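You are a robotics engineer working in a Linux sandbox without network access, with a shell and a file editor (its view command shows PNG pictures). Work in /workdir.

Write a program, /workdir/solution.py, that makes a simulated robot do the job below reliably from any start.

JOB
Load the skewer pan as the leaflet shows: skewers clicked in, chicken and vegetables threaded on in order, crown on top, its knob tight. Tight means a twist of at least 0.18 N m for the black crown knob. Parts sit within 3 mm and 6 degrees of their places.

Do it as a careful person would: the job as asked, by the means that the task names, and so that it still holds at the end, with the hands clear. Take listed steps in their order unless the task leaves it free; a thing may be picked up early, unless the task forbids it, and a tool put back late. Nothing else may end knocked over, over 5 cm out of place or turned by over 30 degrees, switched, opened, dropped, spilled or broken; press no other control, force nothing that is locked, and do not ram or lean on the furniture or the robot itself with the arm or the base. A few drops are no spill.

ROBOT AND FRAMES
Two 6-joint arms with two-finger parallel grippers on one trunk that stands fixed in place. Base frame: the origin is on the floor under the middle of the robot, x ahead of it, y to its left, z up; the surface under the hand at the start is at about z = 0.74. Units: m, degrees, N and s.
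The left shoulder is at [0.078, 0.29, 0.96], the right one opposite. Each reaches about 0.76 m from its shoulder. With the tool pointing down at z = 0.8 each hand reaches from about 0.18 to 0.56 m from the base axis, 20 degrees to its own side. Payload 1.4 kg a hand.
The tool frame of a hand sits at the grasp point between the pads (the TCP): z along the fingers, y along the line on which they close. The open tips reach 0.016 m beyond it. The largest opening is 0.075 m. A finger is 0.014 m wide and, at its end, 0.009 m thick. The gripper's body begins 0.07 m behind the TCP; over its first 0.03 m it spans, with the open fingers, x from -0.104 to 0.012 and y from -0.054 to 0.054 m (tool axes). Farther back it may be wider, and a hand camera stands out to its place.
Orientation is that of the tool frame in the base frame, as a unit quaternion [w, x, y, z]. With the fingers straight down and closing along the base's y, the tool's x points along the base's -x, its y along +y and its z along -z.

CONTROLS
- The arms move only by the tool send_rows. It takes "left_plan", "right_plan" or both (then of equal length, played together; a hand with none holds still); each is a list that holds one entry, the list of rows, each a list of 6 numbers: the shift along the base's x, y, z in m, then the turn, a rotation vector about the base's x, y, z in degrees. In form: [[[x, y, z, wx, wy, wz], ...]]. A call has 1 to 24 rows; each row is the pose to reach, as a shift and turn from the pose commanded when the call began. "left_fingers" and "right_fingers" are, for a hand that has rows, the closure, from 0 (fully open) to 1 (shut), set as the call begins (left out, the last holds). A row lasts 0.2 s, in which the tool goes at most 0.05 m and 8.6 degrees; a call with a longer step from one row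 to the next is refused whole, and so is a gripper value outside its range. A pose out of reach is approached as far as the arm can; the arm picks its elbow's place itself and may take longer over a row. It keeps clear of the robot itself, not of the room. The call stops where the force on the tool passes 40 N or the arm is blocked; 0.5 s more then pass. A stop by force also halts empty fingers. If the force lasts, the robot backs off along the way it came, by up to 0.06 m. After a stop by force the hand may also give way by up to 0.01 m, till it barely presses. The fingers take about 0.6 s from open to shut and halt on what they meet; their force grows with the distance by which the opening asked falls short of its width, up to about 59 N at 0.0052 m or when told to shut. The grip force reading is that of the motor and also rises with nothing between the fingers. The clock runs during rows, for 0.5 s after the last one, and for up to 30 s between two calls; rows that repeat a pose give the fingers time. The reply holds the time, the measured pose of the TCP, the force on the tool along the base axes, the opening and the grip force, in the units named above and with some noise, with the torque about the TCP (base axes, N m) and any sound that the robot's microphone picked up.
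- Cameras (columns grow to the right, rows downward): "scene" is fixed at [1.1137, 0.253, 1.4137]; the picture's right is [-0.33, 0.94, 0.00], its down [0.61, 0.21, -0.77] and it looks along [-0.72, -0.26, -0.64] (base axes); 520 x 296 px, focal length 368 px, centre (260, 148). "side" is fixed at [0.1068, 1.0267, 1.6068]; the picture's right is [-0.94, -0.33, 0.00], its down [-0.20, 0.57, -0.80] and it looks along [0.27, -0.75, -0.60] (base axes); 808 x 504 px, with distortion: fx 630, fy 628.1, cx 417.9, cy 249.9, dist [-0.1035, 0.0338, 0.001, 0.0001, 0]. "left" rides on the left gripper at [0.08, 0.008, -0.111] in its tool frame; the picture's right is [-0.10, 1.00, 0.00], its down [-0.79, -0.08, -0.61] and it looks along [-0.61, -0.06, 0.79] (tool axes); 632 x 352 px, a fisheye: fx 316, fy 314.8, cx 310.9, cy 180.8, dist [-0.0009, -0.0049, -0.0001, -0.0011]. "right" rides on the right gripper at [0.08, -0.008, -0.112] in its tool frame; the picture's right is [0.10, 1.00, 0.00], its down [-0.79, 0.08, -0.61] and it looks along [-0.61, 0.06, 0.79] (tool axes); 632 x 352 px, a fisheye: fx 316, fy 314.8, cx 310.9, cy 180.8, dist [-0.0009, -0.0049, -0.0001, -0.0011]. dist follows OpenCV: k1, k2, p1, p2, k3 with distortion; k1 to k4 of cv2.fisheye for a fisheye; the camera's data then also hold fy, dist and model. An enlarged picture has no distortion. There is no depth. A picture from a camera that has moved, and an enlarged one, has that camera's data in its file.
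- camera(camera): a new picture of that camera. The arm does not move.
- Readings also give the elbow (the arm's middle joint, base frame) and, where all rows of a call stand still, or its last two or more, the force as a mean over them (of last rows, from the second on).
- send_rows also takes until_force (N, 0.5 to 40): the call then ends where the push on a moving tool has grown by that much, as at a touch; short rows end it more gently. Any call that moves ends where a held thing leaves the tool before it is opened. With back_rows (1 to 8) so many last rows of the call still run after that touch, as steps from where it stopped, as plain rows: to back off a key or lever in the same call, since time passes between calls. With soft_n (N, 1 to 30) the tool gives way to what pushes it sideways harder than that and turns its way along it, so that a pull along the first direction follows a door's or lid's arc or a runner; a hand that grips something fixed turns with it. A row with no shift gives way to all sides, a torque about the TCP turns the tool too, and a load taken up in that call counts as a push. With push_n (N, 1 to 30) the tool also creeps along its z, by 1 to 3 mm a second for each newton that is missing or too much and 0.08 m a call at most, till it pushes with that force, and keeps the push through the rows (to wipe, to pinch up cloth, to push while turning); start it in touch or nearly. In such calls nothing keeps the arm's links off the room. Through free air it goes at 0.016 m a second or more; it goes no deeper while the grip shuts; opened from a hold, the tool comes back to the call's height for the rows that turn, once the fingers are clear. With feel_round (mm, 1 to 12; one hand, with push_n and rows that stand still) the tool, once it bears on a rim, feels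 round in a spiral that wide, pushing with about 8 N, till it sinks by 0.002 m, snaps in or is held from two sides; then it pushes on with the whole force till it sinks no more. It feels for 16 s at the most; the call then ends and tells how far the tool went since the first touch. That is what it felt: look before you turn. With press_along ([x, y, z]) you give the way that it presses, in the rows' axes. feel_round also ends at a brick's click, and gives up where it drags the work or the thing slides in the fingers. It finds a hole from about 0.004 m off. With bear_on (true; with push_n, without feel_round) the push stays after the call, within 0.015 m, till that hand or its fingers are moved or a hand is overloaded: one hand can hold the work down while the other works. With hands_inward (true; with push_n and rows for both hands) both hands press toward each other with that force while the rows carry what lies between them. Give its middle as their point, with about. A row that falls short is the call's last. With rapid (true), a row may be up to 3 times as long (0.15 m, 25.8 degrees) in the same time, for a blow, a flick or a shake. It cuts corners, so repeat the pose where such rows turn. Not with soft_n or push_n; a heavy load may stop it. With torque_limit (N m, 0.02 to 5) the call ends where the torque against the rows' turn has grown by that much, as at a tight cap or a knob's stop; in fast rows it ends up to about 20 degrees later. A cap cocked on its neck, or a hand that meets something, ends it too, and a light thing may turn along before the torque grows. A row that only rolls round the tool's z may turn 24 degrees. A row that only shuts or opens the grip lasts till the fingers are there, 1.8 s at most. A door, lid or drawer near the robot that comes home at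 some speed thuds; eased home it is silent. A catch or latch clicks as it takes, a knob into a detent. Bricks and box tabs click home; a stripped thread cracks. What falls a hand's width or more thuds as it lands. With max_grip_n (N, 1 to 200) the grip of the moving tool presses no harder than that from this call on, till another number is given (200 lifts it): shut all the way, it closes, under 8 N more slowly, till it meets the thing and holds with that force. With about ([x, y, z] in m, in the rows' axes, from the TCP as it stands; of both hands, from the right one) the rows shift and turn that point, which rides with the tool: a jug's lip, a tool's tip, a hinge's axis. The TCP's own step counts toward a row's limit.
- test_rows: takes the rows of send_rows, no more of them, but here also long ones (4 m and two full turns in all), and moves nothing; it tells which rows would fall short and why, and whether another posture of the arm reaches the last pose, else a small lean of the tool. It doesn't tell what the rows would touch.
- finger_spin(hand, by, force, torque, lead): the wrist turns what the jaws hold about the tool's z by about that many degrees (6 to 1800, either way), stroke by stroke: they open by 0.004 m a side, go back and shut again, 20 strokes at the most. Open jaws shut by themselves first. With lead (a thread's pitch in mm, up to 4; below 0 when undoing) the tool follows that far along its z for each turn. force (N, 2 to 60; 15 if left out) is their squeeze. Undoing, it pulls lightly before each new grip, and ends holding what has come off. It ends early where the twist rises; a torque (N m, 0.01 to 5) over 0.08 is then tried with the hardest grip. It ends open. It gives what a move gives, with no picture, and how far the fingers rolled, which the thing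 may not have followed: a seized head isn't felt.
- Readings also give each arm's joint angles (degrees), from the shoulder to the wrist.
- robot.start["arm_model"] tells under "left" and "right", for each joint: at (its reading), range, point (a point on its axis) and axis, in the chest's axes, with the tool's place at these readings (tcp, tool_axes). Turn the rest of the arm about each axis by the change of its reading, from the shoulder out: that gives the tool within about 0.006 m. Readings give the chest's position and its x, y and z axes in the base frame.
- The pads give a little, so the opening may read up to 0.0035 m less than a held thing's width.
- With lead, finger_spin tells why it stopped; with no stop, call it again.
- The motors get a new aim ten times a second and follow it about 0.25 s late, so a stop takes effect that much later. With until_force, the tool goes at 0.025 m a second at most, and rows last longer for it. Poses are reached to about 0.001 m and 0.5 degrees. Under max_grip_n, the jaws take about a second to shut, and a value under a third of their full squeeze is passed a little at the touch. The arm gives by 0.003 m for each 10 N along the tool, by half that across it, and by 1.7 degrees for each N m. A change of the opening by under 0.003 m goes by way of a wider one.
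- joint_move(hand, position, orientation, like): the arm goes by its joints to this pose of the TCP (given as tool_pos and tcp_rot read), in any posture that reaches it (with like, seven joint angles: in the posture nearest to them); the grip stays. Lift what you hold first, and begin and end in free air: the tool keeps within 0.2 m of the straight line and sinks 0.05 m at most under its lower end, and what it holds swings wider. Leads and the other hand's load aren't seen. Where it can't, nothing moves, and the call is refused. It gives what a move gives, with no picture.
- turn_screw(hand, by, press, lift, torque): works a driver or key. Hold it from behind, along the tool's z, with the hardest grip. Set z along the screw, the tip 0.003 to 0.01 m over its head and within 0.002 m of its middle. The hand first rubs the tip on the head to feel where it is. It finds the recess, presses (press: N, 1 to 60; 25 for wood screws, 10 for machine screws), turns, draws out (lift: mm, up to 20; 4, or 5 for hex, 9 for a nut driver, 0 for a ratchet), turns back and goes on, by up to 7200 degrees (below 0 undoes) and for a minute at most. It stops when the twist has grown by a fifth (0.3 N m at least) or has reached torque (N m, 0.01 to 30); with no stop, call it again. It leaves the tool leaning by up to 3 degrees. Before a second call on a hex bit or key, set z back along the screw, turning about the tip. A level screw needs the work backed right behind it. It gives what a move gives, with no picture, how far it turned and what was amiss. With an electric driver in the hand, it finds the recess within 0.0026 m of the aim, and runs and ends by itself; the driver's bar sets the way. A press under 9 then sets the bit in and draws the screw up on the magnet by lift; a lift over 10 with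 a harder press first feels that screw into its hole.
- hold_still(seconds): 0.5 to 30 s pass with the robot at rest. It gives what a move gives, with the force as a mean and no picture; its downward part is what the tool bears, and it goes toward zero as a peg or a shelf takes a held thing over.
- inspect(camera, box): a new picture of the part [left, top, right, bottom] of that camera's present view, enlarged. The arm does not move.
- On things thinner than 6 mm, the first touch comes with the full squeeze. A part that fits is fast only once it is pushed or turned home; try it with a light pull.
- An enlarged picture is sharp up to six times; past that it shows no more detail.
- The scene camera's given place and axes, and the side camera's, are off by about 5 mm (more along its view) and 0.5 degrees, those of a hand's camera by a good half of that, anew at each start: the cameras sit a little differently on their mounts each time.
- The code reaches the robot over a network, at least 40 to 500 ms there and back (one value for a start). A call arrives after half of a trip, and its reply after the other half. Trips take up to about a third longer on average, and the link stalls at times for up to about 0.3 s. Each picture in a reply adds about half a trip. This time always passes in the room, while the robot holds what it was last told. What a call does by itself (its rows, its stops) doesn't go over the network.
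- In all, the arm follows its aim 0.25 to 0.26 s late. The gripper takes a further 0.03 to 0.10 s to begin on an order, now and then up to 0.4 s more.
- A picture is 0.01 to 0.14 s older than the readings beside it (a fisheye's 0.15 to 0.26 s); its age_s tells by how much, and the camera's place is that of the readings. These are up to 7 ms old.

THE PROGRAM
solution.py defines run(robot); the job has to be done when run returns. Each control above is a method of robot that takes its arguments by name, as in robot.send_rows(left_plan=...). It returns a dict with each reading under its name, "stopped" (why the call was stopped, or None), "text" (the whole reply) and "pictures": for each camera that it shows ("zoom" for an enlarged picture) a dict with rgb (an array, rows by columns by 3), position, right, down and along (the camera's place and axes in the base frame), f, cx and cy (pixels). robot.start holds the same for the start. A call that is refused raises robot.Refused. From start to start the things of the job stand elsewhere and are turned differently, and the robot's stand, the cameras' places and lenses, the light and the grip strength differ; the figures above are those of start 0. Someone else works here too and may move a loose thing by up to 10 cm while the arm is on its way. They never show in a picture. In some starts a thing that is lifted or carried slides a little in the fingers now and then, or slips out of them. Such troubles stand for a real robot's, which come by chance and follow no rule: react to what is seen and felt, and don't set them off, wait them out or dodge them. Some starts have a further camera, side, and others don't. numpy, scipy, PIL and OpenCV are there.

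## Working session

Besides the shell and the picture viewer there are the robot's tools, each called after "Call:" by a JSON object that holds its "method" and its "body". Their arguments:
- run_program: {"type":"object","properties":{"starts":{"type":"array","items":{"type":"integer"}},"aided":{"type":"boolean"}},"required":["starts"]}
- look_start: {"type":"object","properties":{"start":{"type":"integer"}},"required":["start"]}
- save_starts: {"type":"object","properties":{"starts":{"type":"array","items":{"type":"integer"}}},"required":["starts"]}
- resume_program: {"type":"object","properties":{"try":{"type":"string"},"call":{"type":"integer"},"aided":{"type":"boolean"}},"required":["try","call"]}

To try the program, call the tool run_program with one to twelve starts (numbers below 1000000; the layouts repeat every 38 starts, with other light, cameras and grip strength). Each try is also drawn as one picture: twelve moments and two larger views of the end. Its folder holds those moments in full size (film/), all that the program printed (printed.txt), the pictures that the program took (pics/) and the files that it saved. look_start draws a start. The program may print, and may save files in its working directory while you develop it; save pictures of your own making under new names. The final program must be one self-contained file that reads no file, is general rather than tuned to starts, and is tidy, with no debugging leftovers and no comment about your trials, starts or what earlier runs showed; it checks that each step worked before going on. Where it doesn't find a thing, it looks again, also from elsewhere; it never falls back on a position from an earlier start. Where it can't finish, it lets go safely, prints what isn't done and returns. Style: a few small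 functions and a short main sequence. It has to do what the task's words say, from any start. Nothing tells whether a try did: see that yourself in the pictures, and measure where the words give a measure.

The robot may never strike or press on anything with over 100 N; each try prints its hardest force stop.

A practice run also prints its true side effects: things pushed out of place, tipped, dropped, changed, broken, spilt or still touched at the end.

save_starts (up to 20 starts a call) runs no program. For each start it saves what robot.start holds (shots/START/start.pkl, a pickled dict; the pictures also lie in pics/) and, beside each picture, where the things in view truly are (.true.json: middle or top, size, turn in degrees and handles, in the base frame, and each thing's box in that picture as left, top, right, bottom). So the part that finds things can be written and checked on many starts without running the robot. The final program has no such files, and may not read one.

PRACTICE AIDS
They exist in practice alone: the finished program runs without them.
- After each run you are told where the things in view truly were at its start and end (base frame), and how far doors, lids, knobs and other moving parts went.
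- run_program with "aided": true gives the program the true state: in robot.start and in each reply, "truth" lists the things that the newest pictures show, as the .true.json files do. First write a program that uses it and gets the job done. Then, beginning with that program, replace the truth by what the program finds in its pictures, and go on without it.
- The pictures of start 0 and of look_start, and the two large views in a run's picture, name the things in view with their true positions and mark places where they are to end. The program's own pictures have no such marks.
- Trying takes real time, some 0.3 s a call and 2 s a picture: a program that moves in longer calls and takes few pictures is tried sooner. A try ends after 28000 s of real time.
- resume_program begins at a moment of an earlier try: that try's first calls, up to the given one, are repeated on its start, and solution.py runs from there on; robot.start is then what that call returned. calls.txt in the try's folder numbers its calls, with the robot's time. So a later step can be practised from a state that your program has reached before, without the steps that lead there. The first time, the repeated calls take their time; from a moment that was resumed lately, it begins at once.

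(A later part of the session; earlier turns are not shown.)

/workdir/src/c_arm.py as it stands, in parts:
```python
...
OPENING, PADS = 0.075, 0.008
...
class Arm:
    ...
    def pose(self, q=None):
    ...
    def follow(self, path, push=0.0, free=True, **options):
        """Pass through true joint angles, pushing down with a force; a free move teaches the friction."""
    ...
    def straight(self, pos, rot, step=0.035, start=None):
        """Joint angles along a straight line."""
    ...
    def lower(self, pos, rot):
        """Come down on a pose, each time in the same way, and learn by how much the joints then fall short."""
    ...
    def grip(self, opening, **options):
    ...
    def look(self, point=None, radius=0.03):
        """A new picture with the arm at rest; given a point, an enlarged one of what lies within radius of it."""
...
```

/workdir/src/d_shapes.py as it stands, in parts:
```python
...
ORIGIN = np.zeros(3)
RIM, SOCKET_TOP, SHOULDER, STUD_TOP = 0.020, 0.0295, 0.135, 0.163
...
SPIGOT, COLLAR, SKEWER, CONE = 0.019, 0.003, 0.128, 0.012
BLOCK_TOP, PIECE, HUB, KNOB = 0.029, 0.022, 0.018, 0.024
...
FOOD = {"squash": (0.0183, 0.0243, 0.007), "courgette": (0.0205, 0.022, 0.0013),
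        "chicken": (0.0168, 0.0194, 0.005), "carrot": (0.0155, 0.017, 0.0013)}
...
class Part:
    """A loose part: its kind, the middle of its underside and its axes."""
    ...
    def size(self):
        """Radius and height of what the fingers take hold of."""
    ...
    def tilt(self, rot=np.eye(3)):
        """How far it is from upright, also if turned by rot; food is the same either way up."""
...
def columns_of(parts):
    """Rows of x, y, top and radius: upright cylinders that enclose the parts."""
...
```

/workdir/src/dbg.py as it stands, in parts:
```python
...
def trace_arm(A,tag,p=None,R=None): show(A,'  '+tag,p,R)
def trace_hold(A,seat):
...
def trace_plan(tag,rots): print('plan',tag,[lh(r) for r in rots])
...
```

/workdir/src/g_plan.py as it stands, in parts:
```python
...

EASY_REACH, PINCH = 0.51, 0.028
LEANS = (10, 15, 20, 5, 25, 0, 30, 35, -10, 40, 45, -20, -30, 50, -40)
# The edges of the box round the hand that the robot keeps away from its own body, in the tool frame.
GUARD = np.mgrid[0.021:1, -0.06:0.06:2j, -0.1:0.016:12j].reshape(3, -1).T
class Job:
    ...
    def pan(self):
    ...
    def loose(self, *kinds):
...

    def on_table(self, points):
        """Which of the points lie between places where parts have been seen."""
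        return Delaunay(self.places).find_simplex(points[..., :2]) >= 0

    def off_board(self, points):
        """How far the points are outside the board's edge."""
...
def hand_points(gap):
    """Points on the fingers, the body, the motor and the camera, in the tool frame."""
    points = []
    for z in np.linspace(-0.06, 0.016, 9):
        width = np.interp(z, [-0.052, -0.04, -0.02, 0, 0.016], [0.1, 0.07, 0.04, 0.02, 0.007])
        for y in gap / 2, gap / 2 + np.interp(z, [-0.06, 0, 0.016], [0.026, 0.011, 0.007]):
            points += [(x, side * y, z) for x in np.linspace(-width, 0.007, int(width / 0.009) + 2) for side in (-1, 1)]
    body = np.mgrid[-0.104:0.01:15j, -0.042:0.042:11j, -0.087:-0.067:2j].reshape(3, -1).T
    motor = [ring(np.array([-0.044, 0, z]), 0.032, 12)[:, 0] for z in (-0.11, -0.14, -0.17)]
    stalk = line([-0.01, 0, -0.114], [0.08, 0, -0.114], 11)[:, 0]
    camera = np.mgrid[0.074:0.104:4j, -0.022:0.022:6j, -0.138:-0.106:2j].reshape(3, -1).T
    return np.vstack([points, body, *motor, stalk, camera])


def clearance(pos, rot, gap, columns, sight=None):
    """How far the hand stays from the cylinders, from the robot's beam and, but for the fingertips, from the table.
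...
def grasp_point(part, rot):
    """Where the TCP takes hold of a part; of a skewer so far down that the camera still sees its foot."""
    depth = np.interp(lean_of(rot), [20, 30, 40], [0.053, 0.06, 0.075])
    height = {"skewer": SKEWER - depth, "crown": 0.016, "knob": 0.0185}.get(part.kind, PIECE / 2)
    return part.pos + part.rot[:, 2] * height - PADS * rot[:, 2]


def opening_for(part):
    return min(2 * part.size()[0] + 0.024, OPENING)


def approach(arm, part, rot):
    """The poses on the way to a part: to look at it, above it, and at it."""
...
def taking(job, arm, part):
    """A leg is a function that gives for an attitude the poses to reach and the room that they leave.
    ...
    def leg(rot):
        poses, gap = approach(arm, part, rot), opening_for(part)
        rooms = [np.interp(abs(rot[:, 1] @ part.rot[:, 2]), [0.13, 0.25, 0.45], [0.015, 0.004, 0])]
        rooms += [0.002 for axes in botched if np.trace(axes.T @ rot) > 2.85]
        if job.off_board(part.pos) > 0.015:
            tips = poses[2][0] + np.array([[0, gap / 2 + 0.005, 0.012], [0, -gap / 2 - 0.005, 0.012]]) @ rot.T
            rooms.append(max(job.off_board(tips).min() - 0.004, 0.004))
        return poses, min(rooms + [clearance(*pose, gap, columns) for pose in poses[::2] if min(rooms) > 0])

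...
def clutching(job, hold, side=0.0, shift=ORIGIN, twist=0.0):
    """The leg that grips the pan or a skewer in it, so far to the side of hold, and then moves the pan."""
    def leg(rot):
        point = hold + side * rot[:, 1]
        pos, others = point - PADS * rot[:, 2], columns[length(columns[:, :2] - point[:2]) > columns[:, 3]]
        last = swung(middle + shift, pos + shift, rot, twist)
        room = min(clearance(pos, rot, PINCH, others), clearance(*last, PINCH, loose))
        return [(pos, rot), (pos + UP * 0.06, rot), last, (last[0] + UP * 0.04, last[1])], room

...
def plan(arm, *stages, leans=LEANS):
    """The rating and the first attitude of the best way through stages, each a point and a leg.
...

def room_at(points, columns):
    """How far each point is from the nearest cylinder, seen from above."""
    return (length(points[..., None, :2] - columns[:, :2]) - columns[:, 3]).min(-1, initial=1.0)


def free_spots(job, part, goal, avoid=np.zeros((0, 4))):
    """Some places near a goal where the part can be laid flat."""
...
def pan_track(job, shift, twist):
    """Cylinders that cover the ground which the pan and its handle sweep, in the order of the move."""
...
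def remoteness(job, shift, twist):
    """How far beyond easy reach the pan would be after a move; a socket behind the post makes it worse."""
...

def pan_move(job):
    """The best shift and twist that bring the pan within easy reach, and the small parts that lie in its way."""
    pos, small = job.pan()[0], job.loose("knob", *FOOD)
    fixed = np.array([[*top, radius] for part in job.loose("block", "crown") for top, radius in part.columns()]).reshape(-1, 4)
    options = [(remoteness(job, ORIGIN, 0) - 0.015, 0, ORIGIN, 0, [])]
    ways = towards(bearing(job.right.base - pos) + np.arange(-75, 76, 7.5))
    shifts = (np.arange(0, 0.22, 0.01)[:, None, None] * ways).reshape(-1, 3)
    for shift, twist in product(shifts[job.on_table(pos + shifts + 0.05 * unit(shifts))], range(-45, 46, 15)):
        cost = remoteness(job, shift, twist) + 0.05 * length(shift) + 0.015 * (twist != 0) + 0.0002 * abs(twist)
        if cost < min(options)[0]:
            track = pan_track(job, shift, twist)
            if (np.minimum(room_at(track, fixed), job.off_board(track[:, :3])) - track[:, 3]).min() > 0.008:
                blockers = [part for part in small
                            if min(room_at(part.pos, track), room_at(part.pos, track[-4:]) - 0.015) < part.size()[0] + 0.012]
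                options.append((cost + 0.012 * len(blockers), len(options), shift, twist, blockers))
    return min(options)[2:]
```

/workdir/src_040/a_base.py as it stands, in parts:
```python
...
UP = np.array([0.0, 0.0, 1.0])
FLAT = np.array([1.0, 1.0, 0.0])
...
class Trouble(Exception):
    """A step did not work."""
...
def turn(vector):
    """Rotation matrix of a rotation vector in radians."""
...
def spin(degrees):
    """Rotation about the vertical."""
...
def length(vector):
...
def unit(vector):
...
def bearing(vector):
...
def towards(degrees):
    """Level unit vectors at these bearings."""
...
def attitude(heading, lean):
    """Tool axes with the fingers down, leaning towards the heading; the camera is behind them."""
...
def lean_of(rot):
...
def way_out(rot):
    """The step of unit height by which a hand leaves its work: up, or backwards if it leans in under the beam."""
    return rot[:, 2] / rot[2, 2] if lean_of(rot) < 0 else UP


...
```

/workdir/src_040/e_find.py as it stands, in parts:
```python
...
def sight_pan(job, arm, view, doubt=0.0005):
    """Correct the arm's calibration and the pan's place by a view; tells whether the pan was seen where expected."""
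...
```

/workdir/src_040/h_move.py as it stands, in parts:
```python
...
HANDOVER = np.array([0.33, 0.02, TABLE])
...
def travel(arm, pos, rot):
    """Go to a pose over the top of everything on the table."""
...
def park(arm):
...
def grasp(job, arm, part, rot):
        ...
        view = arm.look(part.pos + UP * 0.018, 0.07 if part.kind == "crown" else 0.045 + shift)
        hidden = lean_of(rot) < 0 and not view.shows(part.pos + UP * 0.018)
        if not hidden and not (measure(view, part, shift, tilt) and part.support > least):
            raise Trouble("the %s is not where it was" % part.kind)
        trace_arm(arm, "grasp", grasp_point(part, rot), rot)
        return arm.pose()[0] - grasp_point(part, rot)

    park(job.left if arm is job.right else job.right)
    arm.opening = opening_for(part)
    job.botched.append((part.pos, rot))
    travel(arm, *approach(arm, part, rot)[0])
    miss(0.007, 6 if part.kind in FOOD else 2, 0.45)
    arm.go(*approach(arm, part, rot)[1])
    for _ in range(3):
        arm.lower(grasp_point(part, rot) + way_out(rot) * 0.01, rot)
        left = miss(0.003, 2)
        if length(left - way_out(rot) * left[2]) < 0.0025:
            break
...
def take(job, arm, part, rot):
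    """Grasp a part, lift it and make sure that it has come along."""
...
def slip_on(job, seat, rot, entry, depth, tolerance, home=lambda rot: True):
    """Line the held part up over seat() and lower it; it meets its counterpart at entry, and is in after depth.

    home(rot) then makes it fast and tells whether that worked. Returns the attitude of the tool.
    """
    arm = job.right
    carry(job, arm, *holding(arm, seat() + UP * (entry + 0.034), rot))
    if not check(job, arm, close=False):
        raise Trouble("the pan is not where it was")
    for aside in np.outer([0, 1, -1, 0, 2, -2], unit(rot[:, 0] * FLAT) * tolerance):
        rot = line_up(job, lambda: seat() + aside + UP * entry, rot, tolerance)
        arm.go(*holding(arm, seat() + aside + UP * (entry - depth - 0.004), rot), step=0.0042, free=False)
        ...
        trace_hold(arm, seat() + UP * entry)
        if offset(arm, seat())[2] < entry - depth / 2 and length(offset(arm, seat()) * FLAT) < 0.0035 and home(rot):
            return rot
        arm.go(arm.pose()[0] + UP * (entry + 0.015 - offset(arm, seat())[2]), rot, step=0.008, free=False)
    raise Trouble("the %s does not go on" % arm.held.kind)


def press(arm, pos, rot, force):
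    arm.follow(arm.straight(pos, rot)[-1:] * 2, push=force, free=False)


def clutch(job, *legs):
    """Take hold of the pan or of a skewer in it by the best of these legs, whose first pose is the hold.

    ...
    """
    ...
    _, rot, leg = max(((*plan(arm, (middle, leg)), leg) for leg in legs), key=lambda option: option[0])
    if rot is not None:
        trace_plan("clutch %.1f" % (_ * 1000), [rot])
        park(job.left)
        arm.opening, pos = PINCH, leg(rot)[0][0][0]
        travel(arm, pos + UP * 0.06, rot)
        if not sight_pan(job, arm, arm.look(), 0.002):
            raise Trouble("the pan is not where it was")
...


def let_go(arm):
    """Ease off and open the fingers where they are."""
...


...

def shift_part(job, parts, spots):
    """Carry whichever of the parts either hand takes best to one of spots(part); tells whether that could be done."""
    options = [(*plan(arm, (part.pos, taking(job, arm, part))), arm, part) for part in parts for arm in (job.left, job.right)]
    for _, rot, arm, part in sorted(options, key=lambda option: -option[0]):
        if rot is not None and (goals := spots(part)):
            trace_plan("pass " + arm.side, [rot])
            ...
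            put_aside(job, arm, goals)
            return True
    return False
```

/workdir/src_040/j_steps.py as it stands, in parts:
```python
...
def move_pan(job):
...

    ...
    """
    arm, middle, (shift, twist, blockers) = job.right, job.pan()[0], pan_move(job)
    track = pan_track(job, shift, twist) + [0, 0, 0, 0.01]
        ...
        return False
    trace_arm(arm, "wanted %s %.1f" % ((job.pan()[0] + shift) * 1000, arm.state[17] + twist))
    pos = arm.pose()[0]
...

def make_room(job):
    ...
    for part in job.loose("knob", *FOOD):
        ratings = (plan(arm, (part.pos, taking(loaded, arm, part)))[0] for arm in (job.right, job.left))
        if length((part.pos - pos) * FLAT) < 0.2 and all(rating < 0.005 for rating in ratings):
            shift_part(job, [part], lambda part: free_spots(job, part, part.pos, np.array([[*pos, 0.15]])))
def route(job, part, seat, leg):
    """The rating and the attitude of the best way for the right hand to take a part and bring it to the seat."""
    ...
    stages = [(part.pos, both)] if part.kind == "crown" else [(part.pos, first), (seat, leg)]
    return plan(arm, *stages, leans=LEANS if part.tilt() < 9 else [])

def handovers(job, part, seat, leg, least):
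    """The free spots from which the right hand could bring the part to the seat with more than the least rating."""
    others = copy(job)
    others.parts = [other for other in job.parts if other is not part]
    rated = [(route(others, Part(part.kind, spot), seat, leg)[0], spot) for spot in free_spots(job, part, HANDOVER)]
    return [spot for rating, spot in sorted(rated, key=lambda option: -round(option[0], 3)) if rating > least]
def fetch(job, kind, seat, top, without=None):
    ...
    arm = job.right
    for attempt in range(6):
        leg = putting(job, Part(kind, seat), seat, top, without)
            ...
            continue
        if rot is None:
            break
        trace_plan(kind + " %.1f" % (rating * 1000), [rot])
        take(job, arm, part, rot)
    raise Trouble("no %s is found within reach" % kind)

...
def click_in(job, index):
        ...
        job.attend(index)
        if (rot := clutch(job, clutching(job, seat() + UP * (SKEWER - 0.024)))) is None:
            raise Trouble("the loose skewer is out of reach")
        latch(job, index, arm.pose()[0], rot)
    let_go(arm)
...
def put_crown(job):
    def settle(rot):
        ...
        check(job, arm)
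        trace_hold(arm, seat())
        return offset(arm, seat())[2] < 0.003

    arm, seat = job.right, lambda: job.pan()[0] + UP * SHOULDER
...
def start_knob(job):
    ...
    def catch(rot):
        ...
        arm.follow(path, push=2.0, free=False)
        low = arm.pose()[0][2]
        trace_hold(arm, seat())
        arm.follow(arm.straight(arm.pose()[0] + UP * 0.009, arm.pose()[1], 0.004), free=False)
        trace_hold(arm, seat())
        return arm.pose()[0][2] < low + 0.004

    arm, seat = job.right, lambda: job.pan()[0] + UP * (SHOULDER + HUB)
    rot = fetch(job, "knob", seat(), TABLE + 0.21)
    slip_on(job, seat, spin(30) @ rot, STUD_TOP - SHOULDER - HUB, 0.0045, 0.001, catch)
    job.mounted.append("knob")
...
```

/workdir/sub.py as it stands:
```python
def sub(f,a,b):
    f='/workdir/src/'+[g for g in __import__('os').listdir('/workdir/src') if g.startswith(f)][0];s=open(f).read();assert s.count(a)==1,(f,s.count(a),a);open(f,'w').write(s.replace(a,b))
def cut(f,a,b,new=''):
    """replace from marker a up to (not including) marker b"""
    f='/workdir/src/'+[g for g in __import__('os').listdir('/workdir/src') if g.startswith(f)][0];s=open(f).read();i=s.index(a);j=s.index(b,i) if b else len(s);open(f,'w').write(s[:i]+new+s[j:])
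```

View /workdir/pics/m.png

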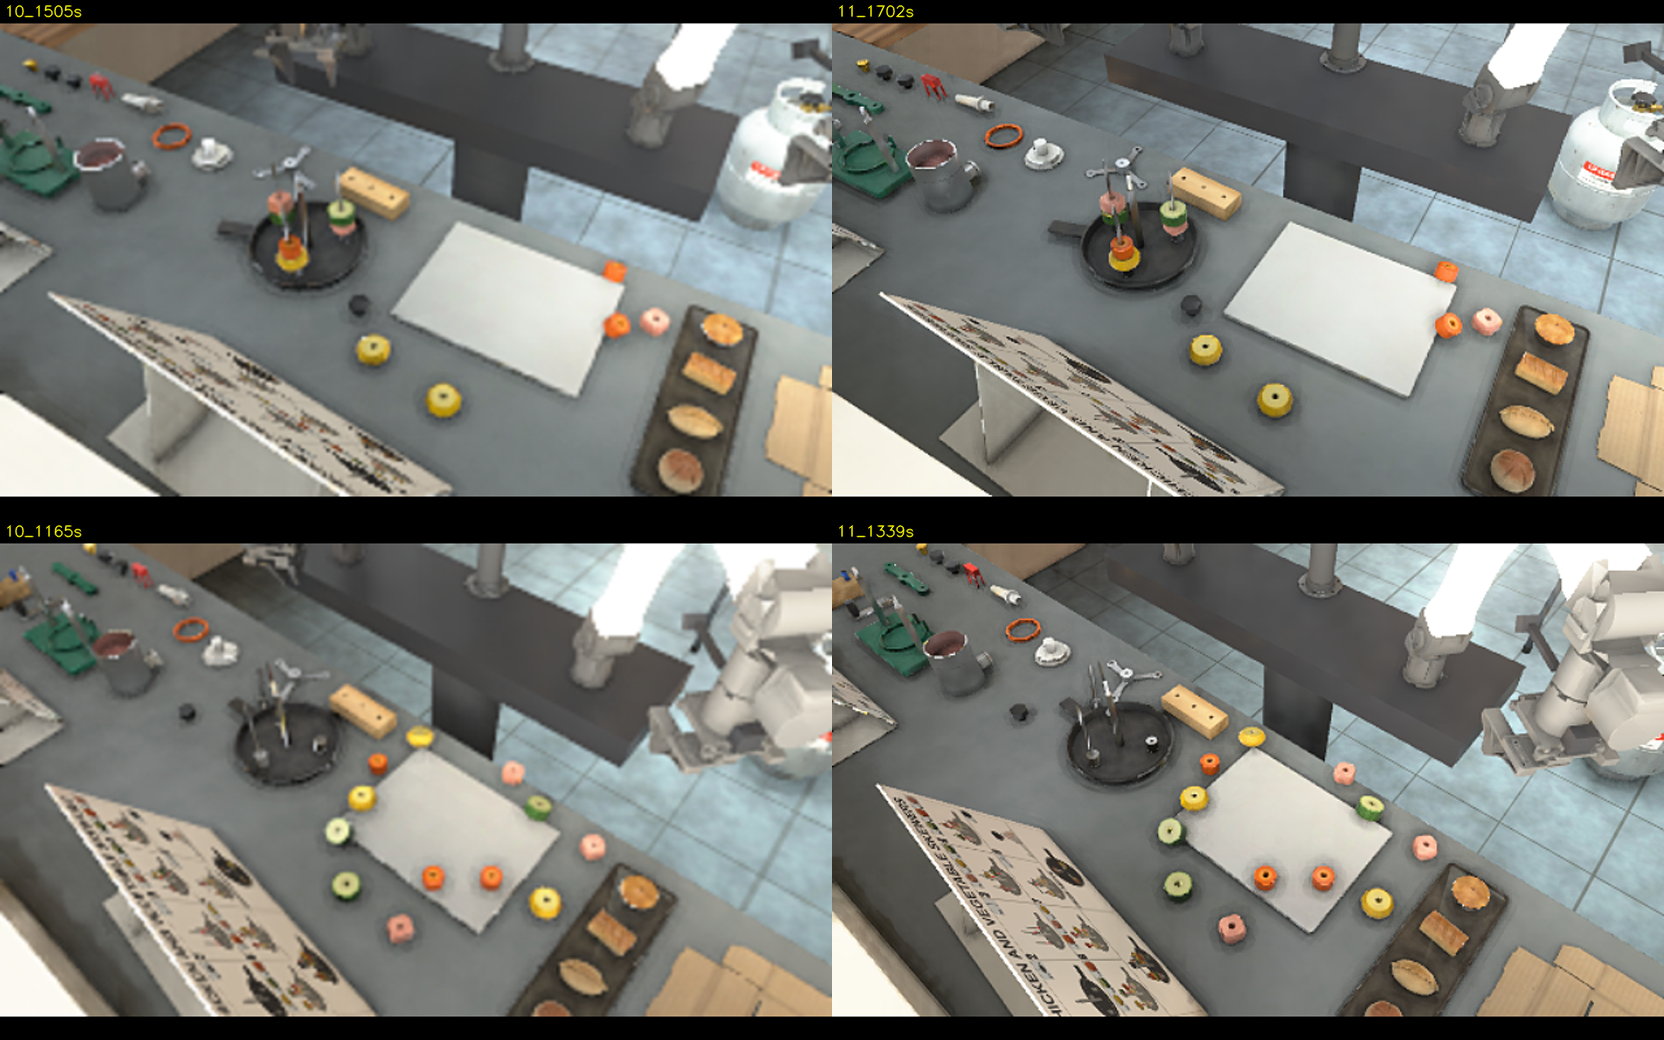

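```bash
cd /workdir; cat > ed.py <<'EOF'
from sub import *
# reach
sub('a_','''    """The step of unit height by which a hand leaves its work: up, or backwards if it leans in under the beam."""
    return rot[:, 2] / rot[2, 2] if lean_of(rot) < 0 else UP''','''    """The step of unit height by which a hand leaves its work: up, or backwards if it leans in or far out."""
    return UP if -1 < lean_of(rot) < 47 else rot[:, 2] / rot[2, 2]''')
sub('g_','LEANS = (10, 15, 20, 5, 25, 0, 30, 35, -10, 40, 45, -20, -30, 50, -40)','''# The leans of the hand for work on the pan, and for handling at the limits of the reach as well.
WORKING_LEANS = (10, 15, 20, 5, 25, 0, 30, 35, -10, 40, 45)
LEANS = WORKING_LEANS + (-20, -25, -30, -35, 50, 53)''')
sub('g_','''    camera = np.mgrid[0.074:0.104:4j, -0.022:0.022:6j, -0.138:-0.106:2j].reshape(3, -1).T
    return np.vstack([points, body, *motor, stalk, camera])''','''    camera = np.mgrid[-0.014:0.014:4j, -0.022:0.022:6j, -0.014:0.014:2j].reshape(3, -1).T @ turn([0, 0.656, 0])
    return np.vstack([points, body, *motor, stalk, camera + [0.09, 0, -0.122]])''')
sub('g_','''    """Where the TCP takes hold of a part; of a skewer so far down that the camera still sees its foot."""
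''','''    """Where the TCP takes hold of a part.

    A skewer is taken so far down that the camera sees its foot, and food at the limits of the reach with the very tips.
    """
''')
sub('g_','''    return part.pos + part.rot[:, 2] * height - PADS * rot[:, 2]''','''    short = (part.kind in FOOD) * np.interp(lean_of(rot), [-20, -12, 46, 50], [0.0045, 0, 0, 0.0045])
    return part.pos + part.rot[:, 2] * height + UP * short - (PADS + short) * rot[:, 2]''')
sub('g_','''def opening_for(part):
    return min(2 * part.size()[0] + 0.024, OPENING)''','''def opening_for(part, rot=attitude(0, 0)):
    return min(2 * part.size()[0] + np.interp(lean_of(rot), [-20, -12], [0.018, 0.024]), OPENING)''')
sub('g_','poses, gap = approach(arm, part, rot), opening_for(part)','poses, gap = approach(arm, part, rot), opening_for(part, rot)')
sub('h_','    arm.opening = opening_for(part)\n','    arm.opening = opening_for(part, rot)\n')
sub('j_','leans=LEANS if part.tilt() < 9 else [])','leans=WORKING_LEANS if part.tilt() < 9 and part.kind in FOOD else LEANS * (part.tilt() < 9))')
sub('j_','leans=WORKING_LEANS if part.tilt() < 9 and part.kind in FOOD else LEANS * (part.tilt() < 9))','leans=(WORKING_LEANS if part.kind in FOOD else LEANS) if part.tilt() < 9 else [])')
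# without, clearing the way
sub('g_','''    def on_table(self''','''    def without(self, *parts):
        """The job as it would be with these parts out of the way."""
        other = copy(self)
        other.parts = [part for part in self.parts if part not in parts]
        return other

    def on_table(self''')
sub('j_','''    others = copy(job)
    others.parts = [other for other in job.parts if other is not part]
    rated = [(route(others, Part(part.kind, spot), seat, leg)[0], spot) for spot in free_spots(job, part, HANDOVER)]''','''    rated = [(route(job.without(part), Part(part.kind, spot), seat, leg)[0], spot)
             for spot in free_spots(job, part, HANDOVER)]''')
sub('g_','''def room_at(''','''def best_take(job, part):
    """The rating and the attitude of the best way for either hand to take a part, and that hand's arm."""
    options = [(*plan(arm, (part.pos, taking(job, arm, part))), arm) for arm in (job.left, job.right)]
    return max(options, key=lambda option: option[0])


def room_at(''')
cut('h_','    options = [(*plan(arm, (part.pos, taking','        if rot is not None and (goals','''    for _, rot, arm, part in sorted([(*best_take(job, part), part) for part in parts], key=lambda option: -option[0]):
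''')
sub('h_','''def shift_part(''','''def shift_part(''')
cut('h_','''            return True
    return False
''','','''            return True
    return False


def uncover(job, part):
    """Move away a small neighbour that keeps the hands from a part; tells whether that could be done."""
    near = sorted(job.without(part).loose("knob", *FOOD), key=lambda other: length(other.pos - part.pos))[:4]
    for count, other in enumerate(near, 1):
        if best_take(job.without(*near[:count]), part)[1] is not None:
            return shift_part(job, [other], lambda _: free_spots(job, other, HANDOVER, np.array([[*part.pos, 0.15]])))
    return False
''')
sub('j_','''        if rot is None:
            break
        trace_plan(kind + " %.1f" % (rating * 1000), [rot])
        take(job, arm, part, rot)
''','''        if rot is not None:
            trace_plan(kind + " %.1f" % (rating * 1000), [rot])
            take(job, arm, part, rot)
        elif not any(uncover(job, part) for part in job.loose(kind)):
            break
''')
sub('j_','for attempt in range(6):','for attempt in range(8):')
sub('j_','''        ratings = (plan(arm, (part.pos, taking(loaded, arm, part)))[0] for arm in (job.right, job.left))
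        if length((part.pos - pos) * FLAT) < 0.2 and all(rating < 0.005 for rating in ratings):''','''        if length((part.pos - pos) * FLAT) < 0.2 and best_take(loaded, part)[0] < 0.005:''')
# pan moves
sub('g_','EASY_REACH, PINCH = 0.51, 0.028','''EASY_REACH, PINCH = 0.51, 0.028
# Held by its rim the pan trails: it turns by the moment of the shift about its middle, over this radius squared.
GYRATION = 0.0707''')
sub('g_','''        room = min(clearance(pos, rot, PINCH, others), clearance(*last, PINCH, loose))
''','''        trail = np.cross(spin(twist / 2) @ (point - middle), shift)[2] / GYRATION ** 2
        room = np.interp(abs(trail - np.radians(twist)), [0.1, 0.3], [0.015, 0])
        room = room and min(room, clearance(pos, rot, PINCH, others), clearance(*last, PINCH, loose))
''')
cut('g_','def pan_move(job):','','''def pan_moves(job):
    """The moves that bring the pan into easier reach, best first: shift, twist and the small parts in its way."""
    pos, small, fixed = job.pan()[0], job.loose("knob", *FOOD), columns_of(job.loose("block", "crown"))
    ways = towards(bearing(job.right.base - pos) + np.arange(-90, 91, 7.5))
    shifts = (np.arange(0.01, 0.22, 0.01)[:, None, None] * ways).reshape(-1, 3)
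    shifts, moves, staying = shifts[job.on_table(pos + shifts + 0.05 * unit(shifts))], {}, remoteness(job, ORIGIN, 0) - 0.015
    for shift, twist in product(shifts, range(-45, 46, 15)):
        cost = remoteness(job, shift, twist) + 0.05 * length(shift) + 0.015 * (twist != 0) + 0.0002 * abs(twist)
        if length(shift) > 0.00085 * abs(twist) and cost < (best := moves.get(twist, [staying])[0]):
            track = pan_track(job, shift, twist)
            if (np.minimum(room_at(track, fixed), job.off_board(track[:, :3])) - track[:, 3]).min() > 0.008:
                blockers = [part for part in small
                            if min(room_at(part.pos, track), room_at(part.pos, track[-4:]) - 0.015) < part.size()[0] + 0.012]
                if cost + 0.012 * len(blockers) < best:
                    moves[twist] = cost + 0.012 * len(blockers), shift, twist, blockers
    return [move[1:] for move in sorted(moves.values(), key=lambda move: move[0])]


def towing(job, shift, twist):
    """The rating, attitude and leg of the best hold for a move of the pan: by its post, or by its rim to turn it."""
    middle = job.pan()[0]
    holds = [(middle + UP * 0.013, side) for side in (-0.098, 0.098)] if twist else [(middle + UP * 0.118, 0.0)]
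    legs = [clutching(job, *hold, shift, twist) for hold in holds]
    return max(((*plan(job.right, (middle, leg)), leg) for leg in legs), key=lambda option: option[0])
''')
cut('h_','def clutch(job','def let_go','''def clutch(job, rot, leg):
    """Take hold of the pan or of a skewer in it, at the first pose of a leg."""
    if rot is None:
        raise Trouble("there is no way to take hold in the pan")
    trace_plan("clutch", [rot])
    park(job.left)
    arm = job.right
    arm.opening, hold = PINCH, leg(rot)[0][0][0] - job.pan()[0]
    travel(arm, job.pan()[0] + hold + UP * 0.08, rot)
    for height, doubt in (0.055, 0.002), (0, 0.0005):
        if not sight_pan(job, arm, arm.look(), doubt):
            raise Trouble("the pan is not where it was")
        arm.lower(job.pan()[0] + hold + UP * height, rot)
        trace_arm(arm, "clutch", job.pan()[0] + hold + UP * height, rot)
    if length(arm.pose()[0] - job.pan()[0] - hold) > 0.008:
        raise Trouble("the fingers are in the way of something")
    arm.grip(0, max_grip_n=200)


''')
cut('j_','    arm, middle, (shift, twist, blockers)','    trace_arm(arm, "wanted','''    for shift, twist, blockers in pan_moves(job):
        track = pan_track(job, shift, twist) + [0, 0, 0, 0.01]
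        if towing(job.without(*blockers), shift, twist)[0] > 0.003 and all(
                shift_part(job, [part], lambda part: free_spots(job, part, part.pos, track)) for part in blockers):
            break
    else:
        return False
    _, rot, leg = towing(job, shift, twist)
    clutch(job, rot, leg)
    arm, middle = job.right, job.pan()[0]
''')
sub('j_','''        if (rot := clutch(job, clutching(job, seat() + UP * (SKEWER - 0.024)))) is None:
            raise Trouble("the loose skewer is out of reach")
''','''        leg = clutching(job, seat() + UP * (SKEWER - 0.024))
        clutch(job, rot := plan(arm, (seat(), leg))[1], leg)
''')
# knob
sub('h_','''def press(''','''def stuck(arm):
    """Whether the held part stays down when it is pulled lightly."""
    pos, rot = arm.pose()
    arm.follow(arm.straight(pos + UP * 0.009, rot, 0.004), free=False)
    trace_arm(arm, "pulled", pos, rot)
    return arm.pose()[0][2] < pos[2] + 0.004


def press(''')
sub('h_','''< 0.0035 and home(rot):
            return rot
''','''< 0.004 and home(rot):
            return rot
        if arm.held.kind == "knob" and stuck(arm):
            return rot
''')
sub('j_','''        low = arm.pose()[0][2]
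        trace_hold(arm, seat())
        arm.follow(arm.straight(arm.pose()[0] + UP * 0.009, arm.pose()[1], 0.004), free=False)
        trace_hold(arm, seat())
        return arm.pose()[0][2] < low + 0.004
''','''        trace_hold(arm, seat())
        return stuck(arm)
''')
sub('j_','STUD_TOP - SHOULDER - HUB, 0.0045, 0.001, catch)','STUD_TOP - SHOULDER - HUB, 0.0022, 0.001, catch)')
EOF
python ed.py; grep -n "UP \* (entry - depth" src/h_move.py; for s in 18 27 28 29 31 33 17; do echo == $s; sed -n '/STEP knob/,/STEP tight/p' runs/040_start$s/log.txt | grep -E "hold|TROUB" | cut -c1-130 | head -12; done
```

```text
164:        arm.go(*holding(arm, seat() + aside + UP * (entry - depth - 0.004), rot), step=0.0042, free=False)
== 18
  hold t 1378.5 off [-1.3 -0.0 15.1] tilt [-0.1 -0.3] in hand [ 5.5 -0.2 24.1] F [13.2, 2.7, 3.9] gap 0.0315
  hold t 1381.3 off [-0.3 -0.1  7.5] tilt [-0.0 -0.2] in hand [ 5.8 -0.3 23.7] F [13.6, 3.6, 3.0] gap 0.0315
  hold t 1383.6 off [-0.2 -1.0 -2.2] tilt [-0.3 -0.2] in hand [ 5.8 -0.2 23.5] F [1.1, -1.2, 8.7] gap 0.0315
  hold t 1388.2 off [ 0.1 -0.5 14.1] tilt [-0.5 -0.4] in hand [ 5.6 -0.3 23.5] F [14.4, 2.6, 3.2] gap 0.0315
  hold t 1391.0 off [ 0.6 -0.5  8.5] tilt [-0.1 -0.4] in hand [ 5.5 -0.3 23.7] F [13.5, 2.9, 3.4] gap 0.0315
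  hold t 1393.6 off [-0.0 -0.8 -2.2] tilt [-0.3 -0.2] in hand [ 5.6 -0.3 23.7] F [12.6, 1.6, 4.5] gap 0.0315
  hold t 1398.1 off [ 0.8  0.5 15.6] tilt [-0.6 -0.1] in hand [ 5.5 -0.3 23.6] F [12.0, 2.7, 3.2] gap 0.0315
  hold t 1401.0 off [0.0 0.5 7.0] tilt [ 0.0 -0.0] in hand [ 5.5 -0.2 23.7] F [13.2, 3.0, 3.3] gap 0.0315
  hold t 1403.2 off [-0.5  0.7  0.9] tilt [-0.6 -0.2] in hand [ 5.5 -0.3 23.7] F [11.1, 2.2, 5.8] gap 0.0315
  hold t 1407.5 off [-0.0  0.8 12.0] tilt [ 0.5 -0.0] in hand [ 5.4 -0.2 23.8] F [13.2, 3.6, 3.9] gap 0.0315
  hold t 1410.6 off [-0.4  0.7  8.6] tilt [-0.2 -0.3] in hand [ 5.4 -0.2 23.8] F [13.7, 3.0, 3.3] gap 0.0315
  hold t 1413.1 off [-0.1 -1.0 -2.2] tilt [-0.2 -0.0] in hand [ 5.4 -0.2 23.7] F [5.7, 0.6, 10.5] gap 0.0315
== 27
  hold t 1638.7 off [ 0.7 -1.0 14.9] tilt [-0.7 -0.8] in hand [ 1.7 -0.0 21.2] F [14.3, 2.4, 2.9] gap 0.0308
  hold t 1642.2 off [-0.6  0.6  7.6] tilt [ 0.1 -0.4] in hand [ 1.7 -0.1 21.2] F [14.2, 2.6, 2.9] gap 0.0308
  hold t 1645.0 off [ 0.2 -0.1 -2.9] tilt [ 0.1 -0.9] in hand [ 1.7  0.2 21.1] F [14.7, 2.9, 4.2] gap 0.0308
  hold t 1647.4 off [ 0.4 -0.5  6.5] tilt [ 0.4 -0.6] in hand [ 1.7  0.2 21.1] F [-13.5, -2.8, -1.2] gap 0.0308
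  hold t 1650.6 off [0.0 0.1 6.9] tilt [-0.3 -0.5] in hand [ 1.7  0.2 21.1] F [-12.8, -5.9, -0.8] gap 0.0308
  hold t 1652.2 off [-0.3 -0.4  7.0] tilt [ 0.6 -0.3] in hand [ 1.7  0.2 21.1] F [-15.9, -5.3, -7.7] gap 0.0309
== 28
  hold t 1764.0 off [-0.1 -1.3 15.7] tilt [ 0.3 -0.2] in hand [-0.3  0.2 19.3] F [13.7, 3.8, 2.9] gap 0.031
  hold t 1767.4 off [ 0.2 -0.6  9.8] tilt [0.3 0.1] in hand [ 0.2  0.2 18.8] F [13.6, 2.6, 2.6] gap 0.031
  hold t 1770.6 off [-0.1  0.1 -2.6] tilt [-1.2 -0.3] in hand [ 0.3  0.0 18.4] F [10.4, 1.6, 3.8] gap 0.0311
  hold t 1773.1 off [0.3 1.2 7.4] tilt [-1.2 -0.3] in hand [ 0.3  0.0 18.4] F [-11.1, -2.4, 1.6] gap 0.031
  hold t 1776.3 off [0.4 2.4 6.7] tilt [-0.6  0.8] in hand [ 0.3  0.0 18.4] F [-11.2, -5.0, 0.1] gap 0.031
  hold t 1778.0 off [0.2 2.8 7.6] tilt [-0.0  1.1] in hand [ 0.3  0.0 18.4] F [-13.6, -5.9, -6.4] gap 0.031
== 29
  hold t 1775.3 off [-0.2  2.6 13.5] tilt [ 0.1 -0.3] in hand [ 4.7  0.8 25.2] F [13.6, 8.1, 3.8] gap 0.0316
  hold t 1778.4 off [-1.0 -0.4  6.9] tilt [0.7 0.2] in hand [ 4.9  0.9 24.8] F [13.0, 7.8, 3.4] gap 0.0316
  hold t 1781.4 off [ 0.0 -0.7  8.5] tilt [ 0.1 -0.0] in hand [ 5.2  0.9 24.5] F [12.8, 7.2, 3.4] gap 0.0316
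  hold t 1784.2 off [ 0.4  0.0 -3.1] tilt [-0.4 -0.4] in hand [ 5.2  0.9 24.4] F [12.8, 7.5, 3.3] gap 0.0316
  hold t 1786.2 off [ 0.2 -0.1  4.8] tilt [ 0.1 -0.1] in hand [ 5.2  0.9 24.4] F [-11.6, -8.8, -3.3] gap 0.0316
  hold t 1789.1 off [0.1 1.8 5.6] tilt [-0.0  0.1] in hand [ 5.2  0.9 24.4] F [-6.3, -6.4, -1.0] gap 0.0316
  hold t 1790.6 off [0.1 1.3 6.5] tilt [0.4 0.6] in hand [ 5.2  0.9 24.4] F [-12.4, -11.2, -8.4] gap 0.0316
== 31
  hold t 2404.6 off [ 0.3  0.0 14.0] tilt [-0.6 -1.3] in hand [ 3.3  2.5 22.2] F [14.3, 3.4, 2.8] gap 0.0318
  hold t 2407.9 off [ 0.3 -1.8  8.0] tilt [ 0.2 -0.4] in hand [ 3.4  2.6 22.1] F [16.2, 2.3, 4.0] gap 0.0318
  hold t 2411.2 off [ 0.2 -0.9  7.9] tilt [ 0.1 -0.3] in hand [ 3.4  2.6 22.2] F [16.0, 1.9, 3.7] gap 0.0318
  hold t 2413.8 off [-0.7 -0.6 -1.7] tilt [-0.9 -0.6] in hand [ 3.4  2.6 22.1] F [14.7, 2.0, 5.0] gap 0.0318
  hold t 2418.8 off [ 0.1  0.0 14.4] tilt [-0.6 -0.7] in hand [ 3.1  2.7 22.2] F [16.3, 2.8, 4.0] gap 0.0318
  hold t 2422.0 off [1.2 0.4 6.5] tilt [-0.1 -0.3] in hand [ 3.1  2.7 22.3] F [16.2, 1.7, 3.0] gap 0.0318
  hold t 2425.3 off [ 0.1 -0.0  8.3] tilt [-0.2 -0.1] in hand [ 3.1  2.7 22.3] F [17.2, 2.7, 3.4] gap 0.0318
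  hold t 2428.2 off [-0.5 -0.6 -1.9] tilt [-0.3 -0.5] in hand [ 3.0  2.9 22.4] F [16.3, 2.7, 5.1] gap 0.0318
  hold t 2433.6 off [ 0.4 -0.6 13.7] tilt [-0.6 -0.7] in hand [ 2.7  3.0 22.4] F [16.4, 3.2, 3.8] gap 0.0318
  hold t 2436.9 off [0.8 1.3 8.2] tilt [-0.5 -0.4] in hand [ 2.6  3.0 22.5] F [17.0, 3.2, 3.8] gap 0.0318
  hold t 2440.3 off [-0.3  0.2  8.6] tilt [0.1 0.0] in hand [ 2.6  3.0 22.5] F [18.4, 4.2, 4.1] gap 0.0318
  hold t 2443.3 off [-0.6  0.6  0.6] tilt [-0.3 -0.1] in hand [ 2.6  3.0 22.6] F [15.1, 2.7, 5.6] gap 0.0318
== 33
  hold t 1701.8 off [ 2.8 -1.4 12.3] tilt [-0.2  0.4] in hand [ 4.1  0.7 22.5] F [12.4, 8.6, 3.8] gap 0.0313
  hold t 1706.3 off [ 0.8 -1.2  8.0] tilt [-0.1  0.1] in hand [ 4.5  0.7 22.2] F [13.5, 8.9, 3.3] gap 0.0313
  hold t 1710.7 off [-0.1 -1.2  7.7] tilt [-0.2 -0.7] in hand [ 4.8  0.7 21.5] F [11.8, 8.9, 1.9] gap 0.0313
  hold t 1714.3 off [0.1 0.8 8.3] tilt [0.5 1.0] in hand [ 4.7  0.6 21.8] F [12.9, 8.5, 1.9] gap 0.0313
  hold t 1718.2 off [-0.3 -1.2 -2.7] tilt [-0.1 -0.3] in hand [ 4.9  0.7 21.2] F [12.0, 8.8, 3.9] gap 0.0313
  hold t 1720.6 off [-0.2 -1.6  6.4] tilt [0.3 0.2] in hand [ 4.9  0.7 21.2] F [-11.1, -9.8, -1.7] gap 0.0313
  hold t 1723.8 off [-1.2  0.4  6.4] tilt [ 0.4 -0.0] in hand [ 4.9  0.7 21.2] F [-9.3, -9.0, -1.1] gap 0.0313
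  hold t 1725.4 off [-1.3  0.2  7.5] tilt [1.0 0.5] in hand [ 4.9  0.7 21.2] F [-10.3, -11.5, -8.1] gap 0.0313
== 17
  hold t 1463.5 off [ 0.5 -1.0 11.7] tilt [-0.1 -0.7] in hand [ 5.1  0.1 19.6] F [-0.2, -1.8, 3.7] gap 0.0315
  hold t 1466.7 off [-1.1 -0.9  6.6] tilt [-0.1  0.1] in hand [ 5.5  0.1 19.0] F [-0.1, -1.3, 3.8] gap 0.0315
  hold t 1469.8 off [ 0.1 -0.2  8.4] tilt [ 0.1 -0.2] in hand [ 5.6  0.0 18.8] F [-0.1, -2.1, 4.0] gap 0.0315
  hold t 1472.3 off [-1.1 -0.5 -2.2] tilt [-1.7 -0.8] in hand [ 5.5 -0.2 18.5] F [0.0, -1.7, 10.2] gap 0.0318
  hold t 1476.7 off [-0.1 -0.8 13.6] tilt [-0.1 -0.2] in hand [ 5.5 -0.1 18.4] F [-0.8, -0.5, 3.2] gap 0.0318
  hold t 1480.1 off [ 0.2 -0.0  8.5] tilt [-0.0  0.3] in hand [ 5.4 -0.3 18.5] F [-0.3, -1.5, 4.2] gap 0.0318
  hold t 1482.7 off [-1.4 -0.8 -2.1] tilt [-0.9 -0.2] in hand [ 5.1 -0.3 18.8] F [1.9, -2.6, 10.2] gap 0.0317
  hold t 1487.1 off [ 0.5 -0.3 13.0] tilt [-1.0 -0.4] in hand [ 4.9 -0.2 18.9] F [-0.5, -1.3, 3.5] gap 0.0317
  hold t 1490.2 off [ 0.2 -0.1  7.2] tilt [ 0.3 -0.1] in hand [ 4.6 -0.3 19.2] F [0.7, -1.2, 3.1] gap 0.0317
  hold t 1492.5 off [ 0.2  0.4 -0.3] tilt [-0.4  0.4] in hand [ 4.5 -0.3 19.2] F [3.3, -1.9, 12.5] gap 0.0317
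  hold t 1497.1 off [ 0.4  0.9 14.5] tilt [-1.3 -0.5] in hand [ 4.1 -0.5 19.2] F [-0.4, 0.7, 3.8] gap 0.0317
  hold t 1500.2 off [0.0 0.9 8.0] tilt [ 0.3 -2.0] in hand [ 4.0 -0.7 19.0] F [0.0, -0.8, 3.4] gap 0.0317
```

```bash
cd /workdir; for s in 033_start0 033_start14 033_start16 033_start2 033_start22 033_start23 040_start18 040_start27 040_start28 040_start29 040_start31 040_start33; do echo $s $(sed -n '/STEP tight/,$p' runs/$s/log.txt | grep -E "\] knob" | awk '{print $3}'); done; sed -n '/STEP tight/,$p' runs/040_start33/log.txt | grep -E "stroke|knob height" | cut -c1-150; grep -n "STEP knob" -B12 runs/040_start33/log.txt | cut -c1-120
```

```text
033_start0 0.77 0.86 0.91 0.83 0.89 0.82 0.83 0.89 0.74 0.72 0.77 0.68 0.76 0.70 0.66 0.76 0.68 0.65 0.82
033_start14 0.83 0.91 0.97 0.92 0.94 0.89 0.89 0.88 0.83 0.88 0.89 0.86 0.83 0.83 0.86 0.92 0.85 0.94 0.86
033_start16 0.88 0.84 0.82 0.87 0.78 0.79 0.91 0.90 0.85 0.81 0.78 0.84 0.87 0.87 0.79 0.87 0.84 0.87 0.90
033_start2 0.80 0.77 0.75 0.80 0.79 0.88 0.84 0.82 0.88 0.78 0.90 0.87 0.77
033_start22 0.72 0.70 0.82 0.78 0.78 0.82 0.82 0.88 0.85 0.82 0.87 0.87 0.87
033_start23 0.50 0.50 0.54 0.52 0.53 0.50 0.50 0.54 0.52 0.55 0.60 0.56 0.55 0.55 0.54 0.54 0.58 0.53 0.67
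040_start18 0.85 0.62 0.67 0.69 0.69 0.67 0.65 0.65 0.66 0.56 0.56 0.67 0.64
040_start27 0.81 0.81 0.83 0.79 0.85 0.78 0.72 0.75 0.75 0.81 0.76 0.75 0.72 0.69 0.71 0.72 0.71 0.79 0.59
040_start28 0.67 0.74 0.63 0.65 0.68 0.66 0.75 0.91 0.68 0.69 0.66 0.69 0.67 0.66 0.62 0.66 0.69 0.63 0.76
040_start29 0.56 0.77 0.82 0.94 0.88 0.85 0.82 0.90 0.86 0.87 0.80 0.85 0.87 0.80 0.77 0.90 0.80 0.48
040_start31 0.72 0.42 0.45 0.41 0.44 0.51 0.52 0.55 0.52 0.57 0.44 0.57 0.46
040_start33 0.92 0.88 0.90 0.91 0.91 0.91 0.88 0.87 0.88 0.78 0.89 0.90 0.88 0.84 0.81 0.88 0.84 0.85 0.82
  knob height 5.7 pan -92.1 t 1735.5 p [427.3   5.2 948.6] F [-13.1, -9.0, -5.1] gap 0.0501 []
  stroke [  1.5  -3.1  -9.1  -4.3  -5.8 -17.2] [ 21.9 181.2 106.9 129.8  84.7  67.8] t 1750.0 p [425.5   6.5 923.6] F [-11.7, -13.2, -0.4] gap 0.0308 
  knob height 5.7 pan -92.6 t 1758.5 p [427.1   5.2 924.8] F [-13.2, -9.5, -5.4] gap 0.053 []
  stroke [-1.8 -3.4 -4.4 -3.3 -5.6 -6.0] [ 21.9 181.2 106.9 129.8  84.7  67.8] t 1772.5 p [425.4   6.5 921.7] F [-12.0, -11.7, -0.8] gap 0.0312 []
  knob height 5.4 pan -92.5 t 1779.7 p [427.1   3.5 924.8] F [-14.2, -8.9, -5.3] gap 0.0528 []
  stroke [ -3.6  -2.0  -1.0  -3.9  -2.6 -17.0] [ 21.9 181.2 106.9 129.8  84.7  67.8] t 1794.1 p [424.9   7.1 922.8] F [-12.7, -11.9, -0.3] gap 0.0307 
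  knob height 5.0 pan -92.4 t 1802.1 p [427.4   4.6 924.7] F [-12.0, -7.6, -4.6] gap 0.0527 []
  stroke [ -5.5  -5.1  -8.2  -2.7  -4.4 -13.4] [ 21.9 181.2 106.9 129.8  84.7  67.8] t 1816.5 p [424.9   6.8 921.9] F [-12.1, -13.2, 0.0] gap 0.0309 [
  knob height 4.7 pan -92.3 t 1824.5 p [427.1   5.1 923.7] F [-13.9, -8.3, -3.9] gap 0.053 []
  stroke [-0.5  1.6  2.2 -2.8 -4.0 -7.8] [ 21.9 181.2 106.9 129.8  84.7  67.8] t 1838.6 p [425.5   6.2 922.9] F [-11.2, -12.3, -0.4] gap 0.0309 []
  knob height 4.4 pan -92.3 t 1846.8 p [427.9   4.2 924.4] F [-13.1, -7.8, -4.5] gap 0.053 []
  stroke [ -4.0  -5.8  -6.7  -7.2 -11.0  -1.7] [ 21.9 181.2 106.9 129.8  84.7  67.8] t 1860.8 p [423.4   7.4 920.7] F [-11.3, -10.7, -0.8] gap 0.0309 
  knob height 3.9 pan -92.5 t 1869.2 p [427.8   4.5 924.5] F [-13.0, -8.4, -4.3] gap 0.0525 []
  stroke [  1.4  -3.5   0.7  -2.3  -9.1 -13.8] [ 21.9 181.2 106.9 129.8  84.7  67.8] t 1883.2 p [424.4   7.1 921.8] F [-12.5, -11.7, -0.4] gap 0.0308 
  knob height 3.7 pan -92.5 t 1891.2 p [426.8   5.1 922.8] F [-13.3, -9.5, -5.0] gap 0.0531 []
  stroke [-13.6   5.1  -0.2  -3.7  -3.3  -5.3] [ 21.9 181.2 106.9 129.8  84.7  67.8] t 1905.4 p [425.8   6.9 921.1] F [-11.0, -11.4, 0.0] gap 0.0305 [
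  knob height 3.4 pan -92.5 t 1913.9 p [427.3   4.1 922.7] F [-12.9, -8.7, -3.9] gap 0.0528 []
  stroke [  0.1  -0.2   0.3  -3.7  -9.4 -12.2] [ 21.9 181.2 106.9 129.8  84.7  67.8] t 1928.1 p [425.4   7.2 922.7] F [-12.0, -11.3, -0.2] gap 0.0308 
  knob height 3.0 pan -92.4 t 1936.6 p [427.5   4.5 923.3] F [-14.0, -8.9, -4.6] gap 0.0529 []
  stroke [ -9.2   4.8  -6.6  -1.5 -11.4  -9.8] [ 21.9 181.2 106.9 129.8  84.7  67.8] t 1950.5 p [425.7   7.2 920.1] F [-12.9, -12.4, 0.6] gap 0.0308 [
  knob height 2.7 pan -92.4 t 1958.5 p [427.5   4.5 921.2] F [-13.6, -8.6, -4.5] gap 0.0528 []
  stroke [ -4.5  -4.6  -4.7   1.2  -4.2 -10.8] [ 21.9 181.2 106.9 129.8  84.7  67.8] t 1972.6 p [425.8   6.9 920.3] F [-12.7, -13.0, 0.8] gap 0.031 []
  knob height 2.3 pan -92.5 t 1981.1 p [428.6   4.5 922.1] F [-13.9, -9.2, -4.6] gap 0.0528 []
  stroke [ -6.4  -1.4  -2.5  -7.4  -9.6 -13.2] [ 21.9 181.2 106.9 129.8  84.7  67.8] t 1995.7 p [425.4   6.9 920.5] F [-12.2, -11.8, -0.3] gap 0.031 [
  knob height 2.1 pan -92.4 t 2003.9 p [428.6   3.9 921.8] F [-13.3, -8.9, -4.2] gap 0.053 []
  stroke [ -0.2  -0.6   2.9  -1.4  -1.6 -12.1] [ 21.9 181.2 106.9 129.8  84.7  67.8] t 2018.0 p [424.7   6.8 920.0] F [-12.2, -11.8, 0.2] gap 0.0307 [
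  knob height 1.8 pan -92.5 t 2026.2 p [428.2   4.7 922.1] F [-10.4, -6.3, -3.1] gap 0.0528 []
  stroke [ 0.9 -0.2  1.7 -8.3 -8.3 -3.4] [ 21.9 181.2 106.9 129.8  84.7  67.8] t 2040.0 p [425.4   7.1 918.5] F [-6.6, -6.6, 0.4] gap 0.0309 []
  knob height 1.4 pan -92.4 t 2048.5 p [427.7   5.1 921.1] F [-12.2, -7.2, -3.5] gap 0.0527 []
  stroke [ 8.6  0.8  2.5 -6.1 -8.0 -0.7] [ 21.9 181.2 106.9 129.8  84.7  67.8] t 2062.8 p [425.9   6.8 918.8] F [-10.1, -10.9, 0.5] gap 0.0307 []
  knob height 1.1 pan -92.2 t 2070.3 p [428.6   4.1 921.0] F [-14.1, -9.7, -3.9] gap 0.0529 []
  stroke [ -2.1  -7.3  -3.7  -8.8  -5.4 -14.5] [ 21.9 181.2 106.9 129.8  84.7  67.8] t 2084.2 p [425.7   7.2 918.4] F [-12.6, -12.1, -0.2] gap 0.0309 
  knob height 0.8 pan -92.4 t 2092.4 p [427.8   4.5 920.1] F [-14.1, -9.6, -4.5] gap 0.0527 []
  stroke [  9.6  -2.7  -3.7  -6.1 -14.4 -11.2] [ 21.9 181.2 106.9 129.8  84.7  67.8] t 2106.5 p [425.4   6.9 918.7] F [-12.1, -12.1, -0.1] gap 0.0307 
  knob height 0.5 pan -92.4 t 2114.6 p [428.1   5.9 921.0] F [-13.4, -8.8, -5.4] gap 0.0527 []
  stroke [ 0.7  0.5  2.5 14.3 37.8] [ 21.9 181.2 106.9 129.8  84.7  67.8] t 2127.1 p [426.8   6.4 920.5] F [-11.4, -11.7, -0.4] gap 0.0308 []
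  knob height 0.1 pan -92.5 t 2134.9 p [429.3   5.8 922.2] F [-7.9, -5.5, -1.6] gap 0.0527 []
844-  [514] crown 0.89 [426.5   6.0 912.4] [  1.6   0.5 148.0]
845-  [515] pan 0.79 [426.2   5.1 739.8] [ -0.1   0.1 -92.3]
846-  hold t 1661.9 off [-0.0  0.9  9.6] tilt [1.2 0.0] in hand [ 4.6  0.7 22.3] F [13.6, 9.3, 1.6] gap 0.0248
847-  [516] crown 0.88 [426.9   5.5 910.6] [  0.5   0.0 147.6]
848-  [517] pan 0.80 [427.3   6.0 740.5] [  0.1  -0.0 -92.2]
849-  hold t 1665.3 off [-0.2 -0.3  7.2] tilt [ 0.5 -0.0] in hand [ 4.7  0.7 22.3] F [13.8, 8.3, 2.2] gap 0.0248
850-  [518] crown 0.81 [426.8   4.9 882.2] [  0.0  -0.0 147.5]
851-  [519] pan 0.63 [426.6   4.3 739.2] [ -0.2  -0.1 -92.3]
852-  hold t 1668.7 off [  0.0   0.2 -20.1] tilt [-0.0 -0.2] in hand [ 4.7  0.6 22.3] F [13.7, 9.4, 0.5] gap 0.0248
853-  [520] crown 0.81 [426.4   5.2 875.1] [ -0.1   0.1 147.6]
854-  [521] pan 0.67 [426.6   6.0 740.1] [  0.0   0.1 -92.2]
855-  hold t 1671.2 off [-0.2 -0.6 -0.0] tilt [-0.1  0.2] in hand [ 4.7  0.7 22.3] F [5.7, 3.7, 9.7] gap 0.0248
856:STEP knob 1676.5
```

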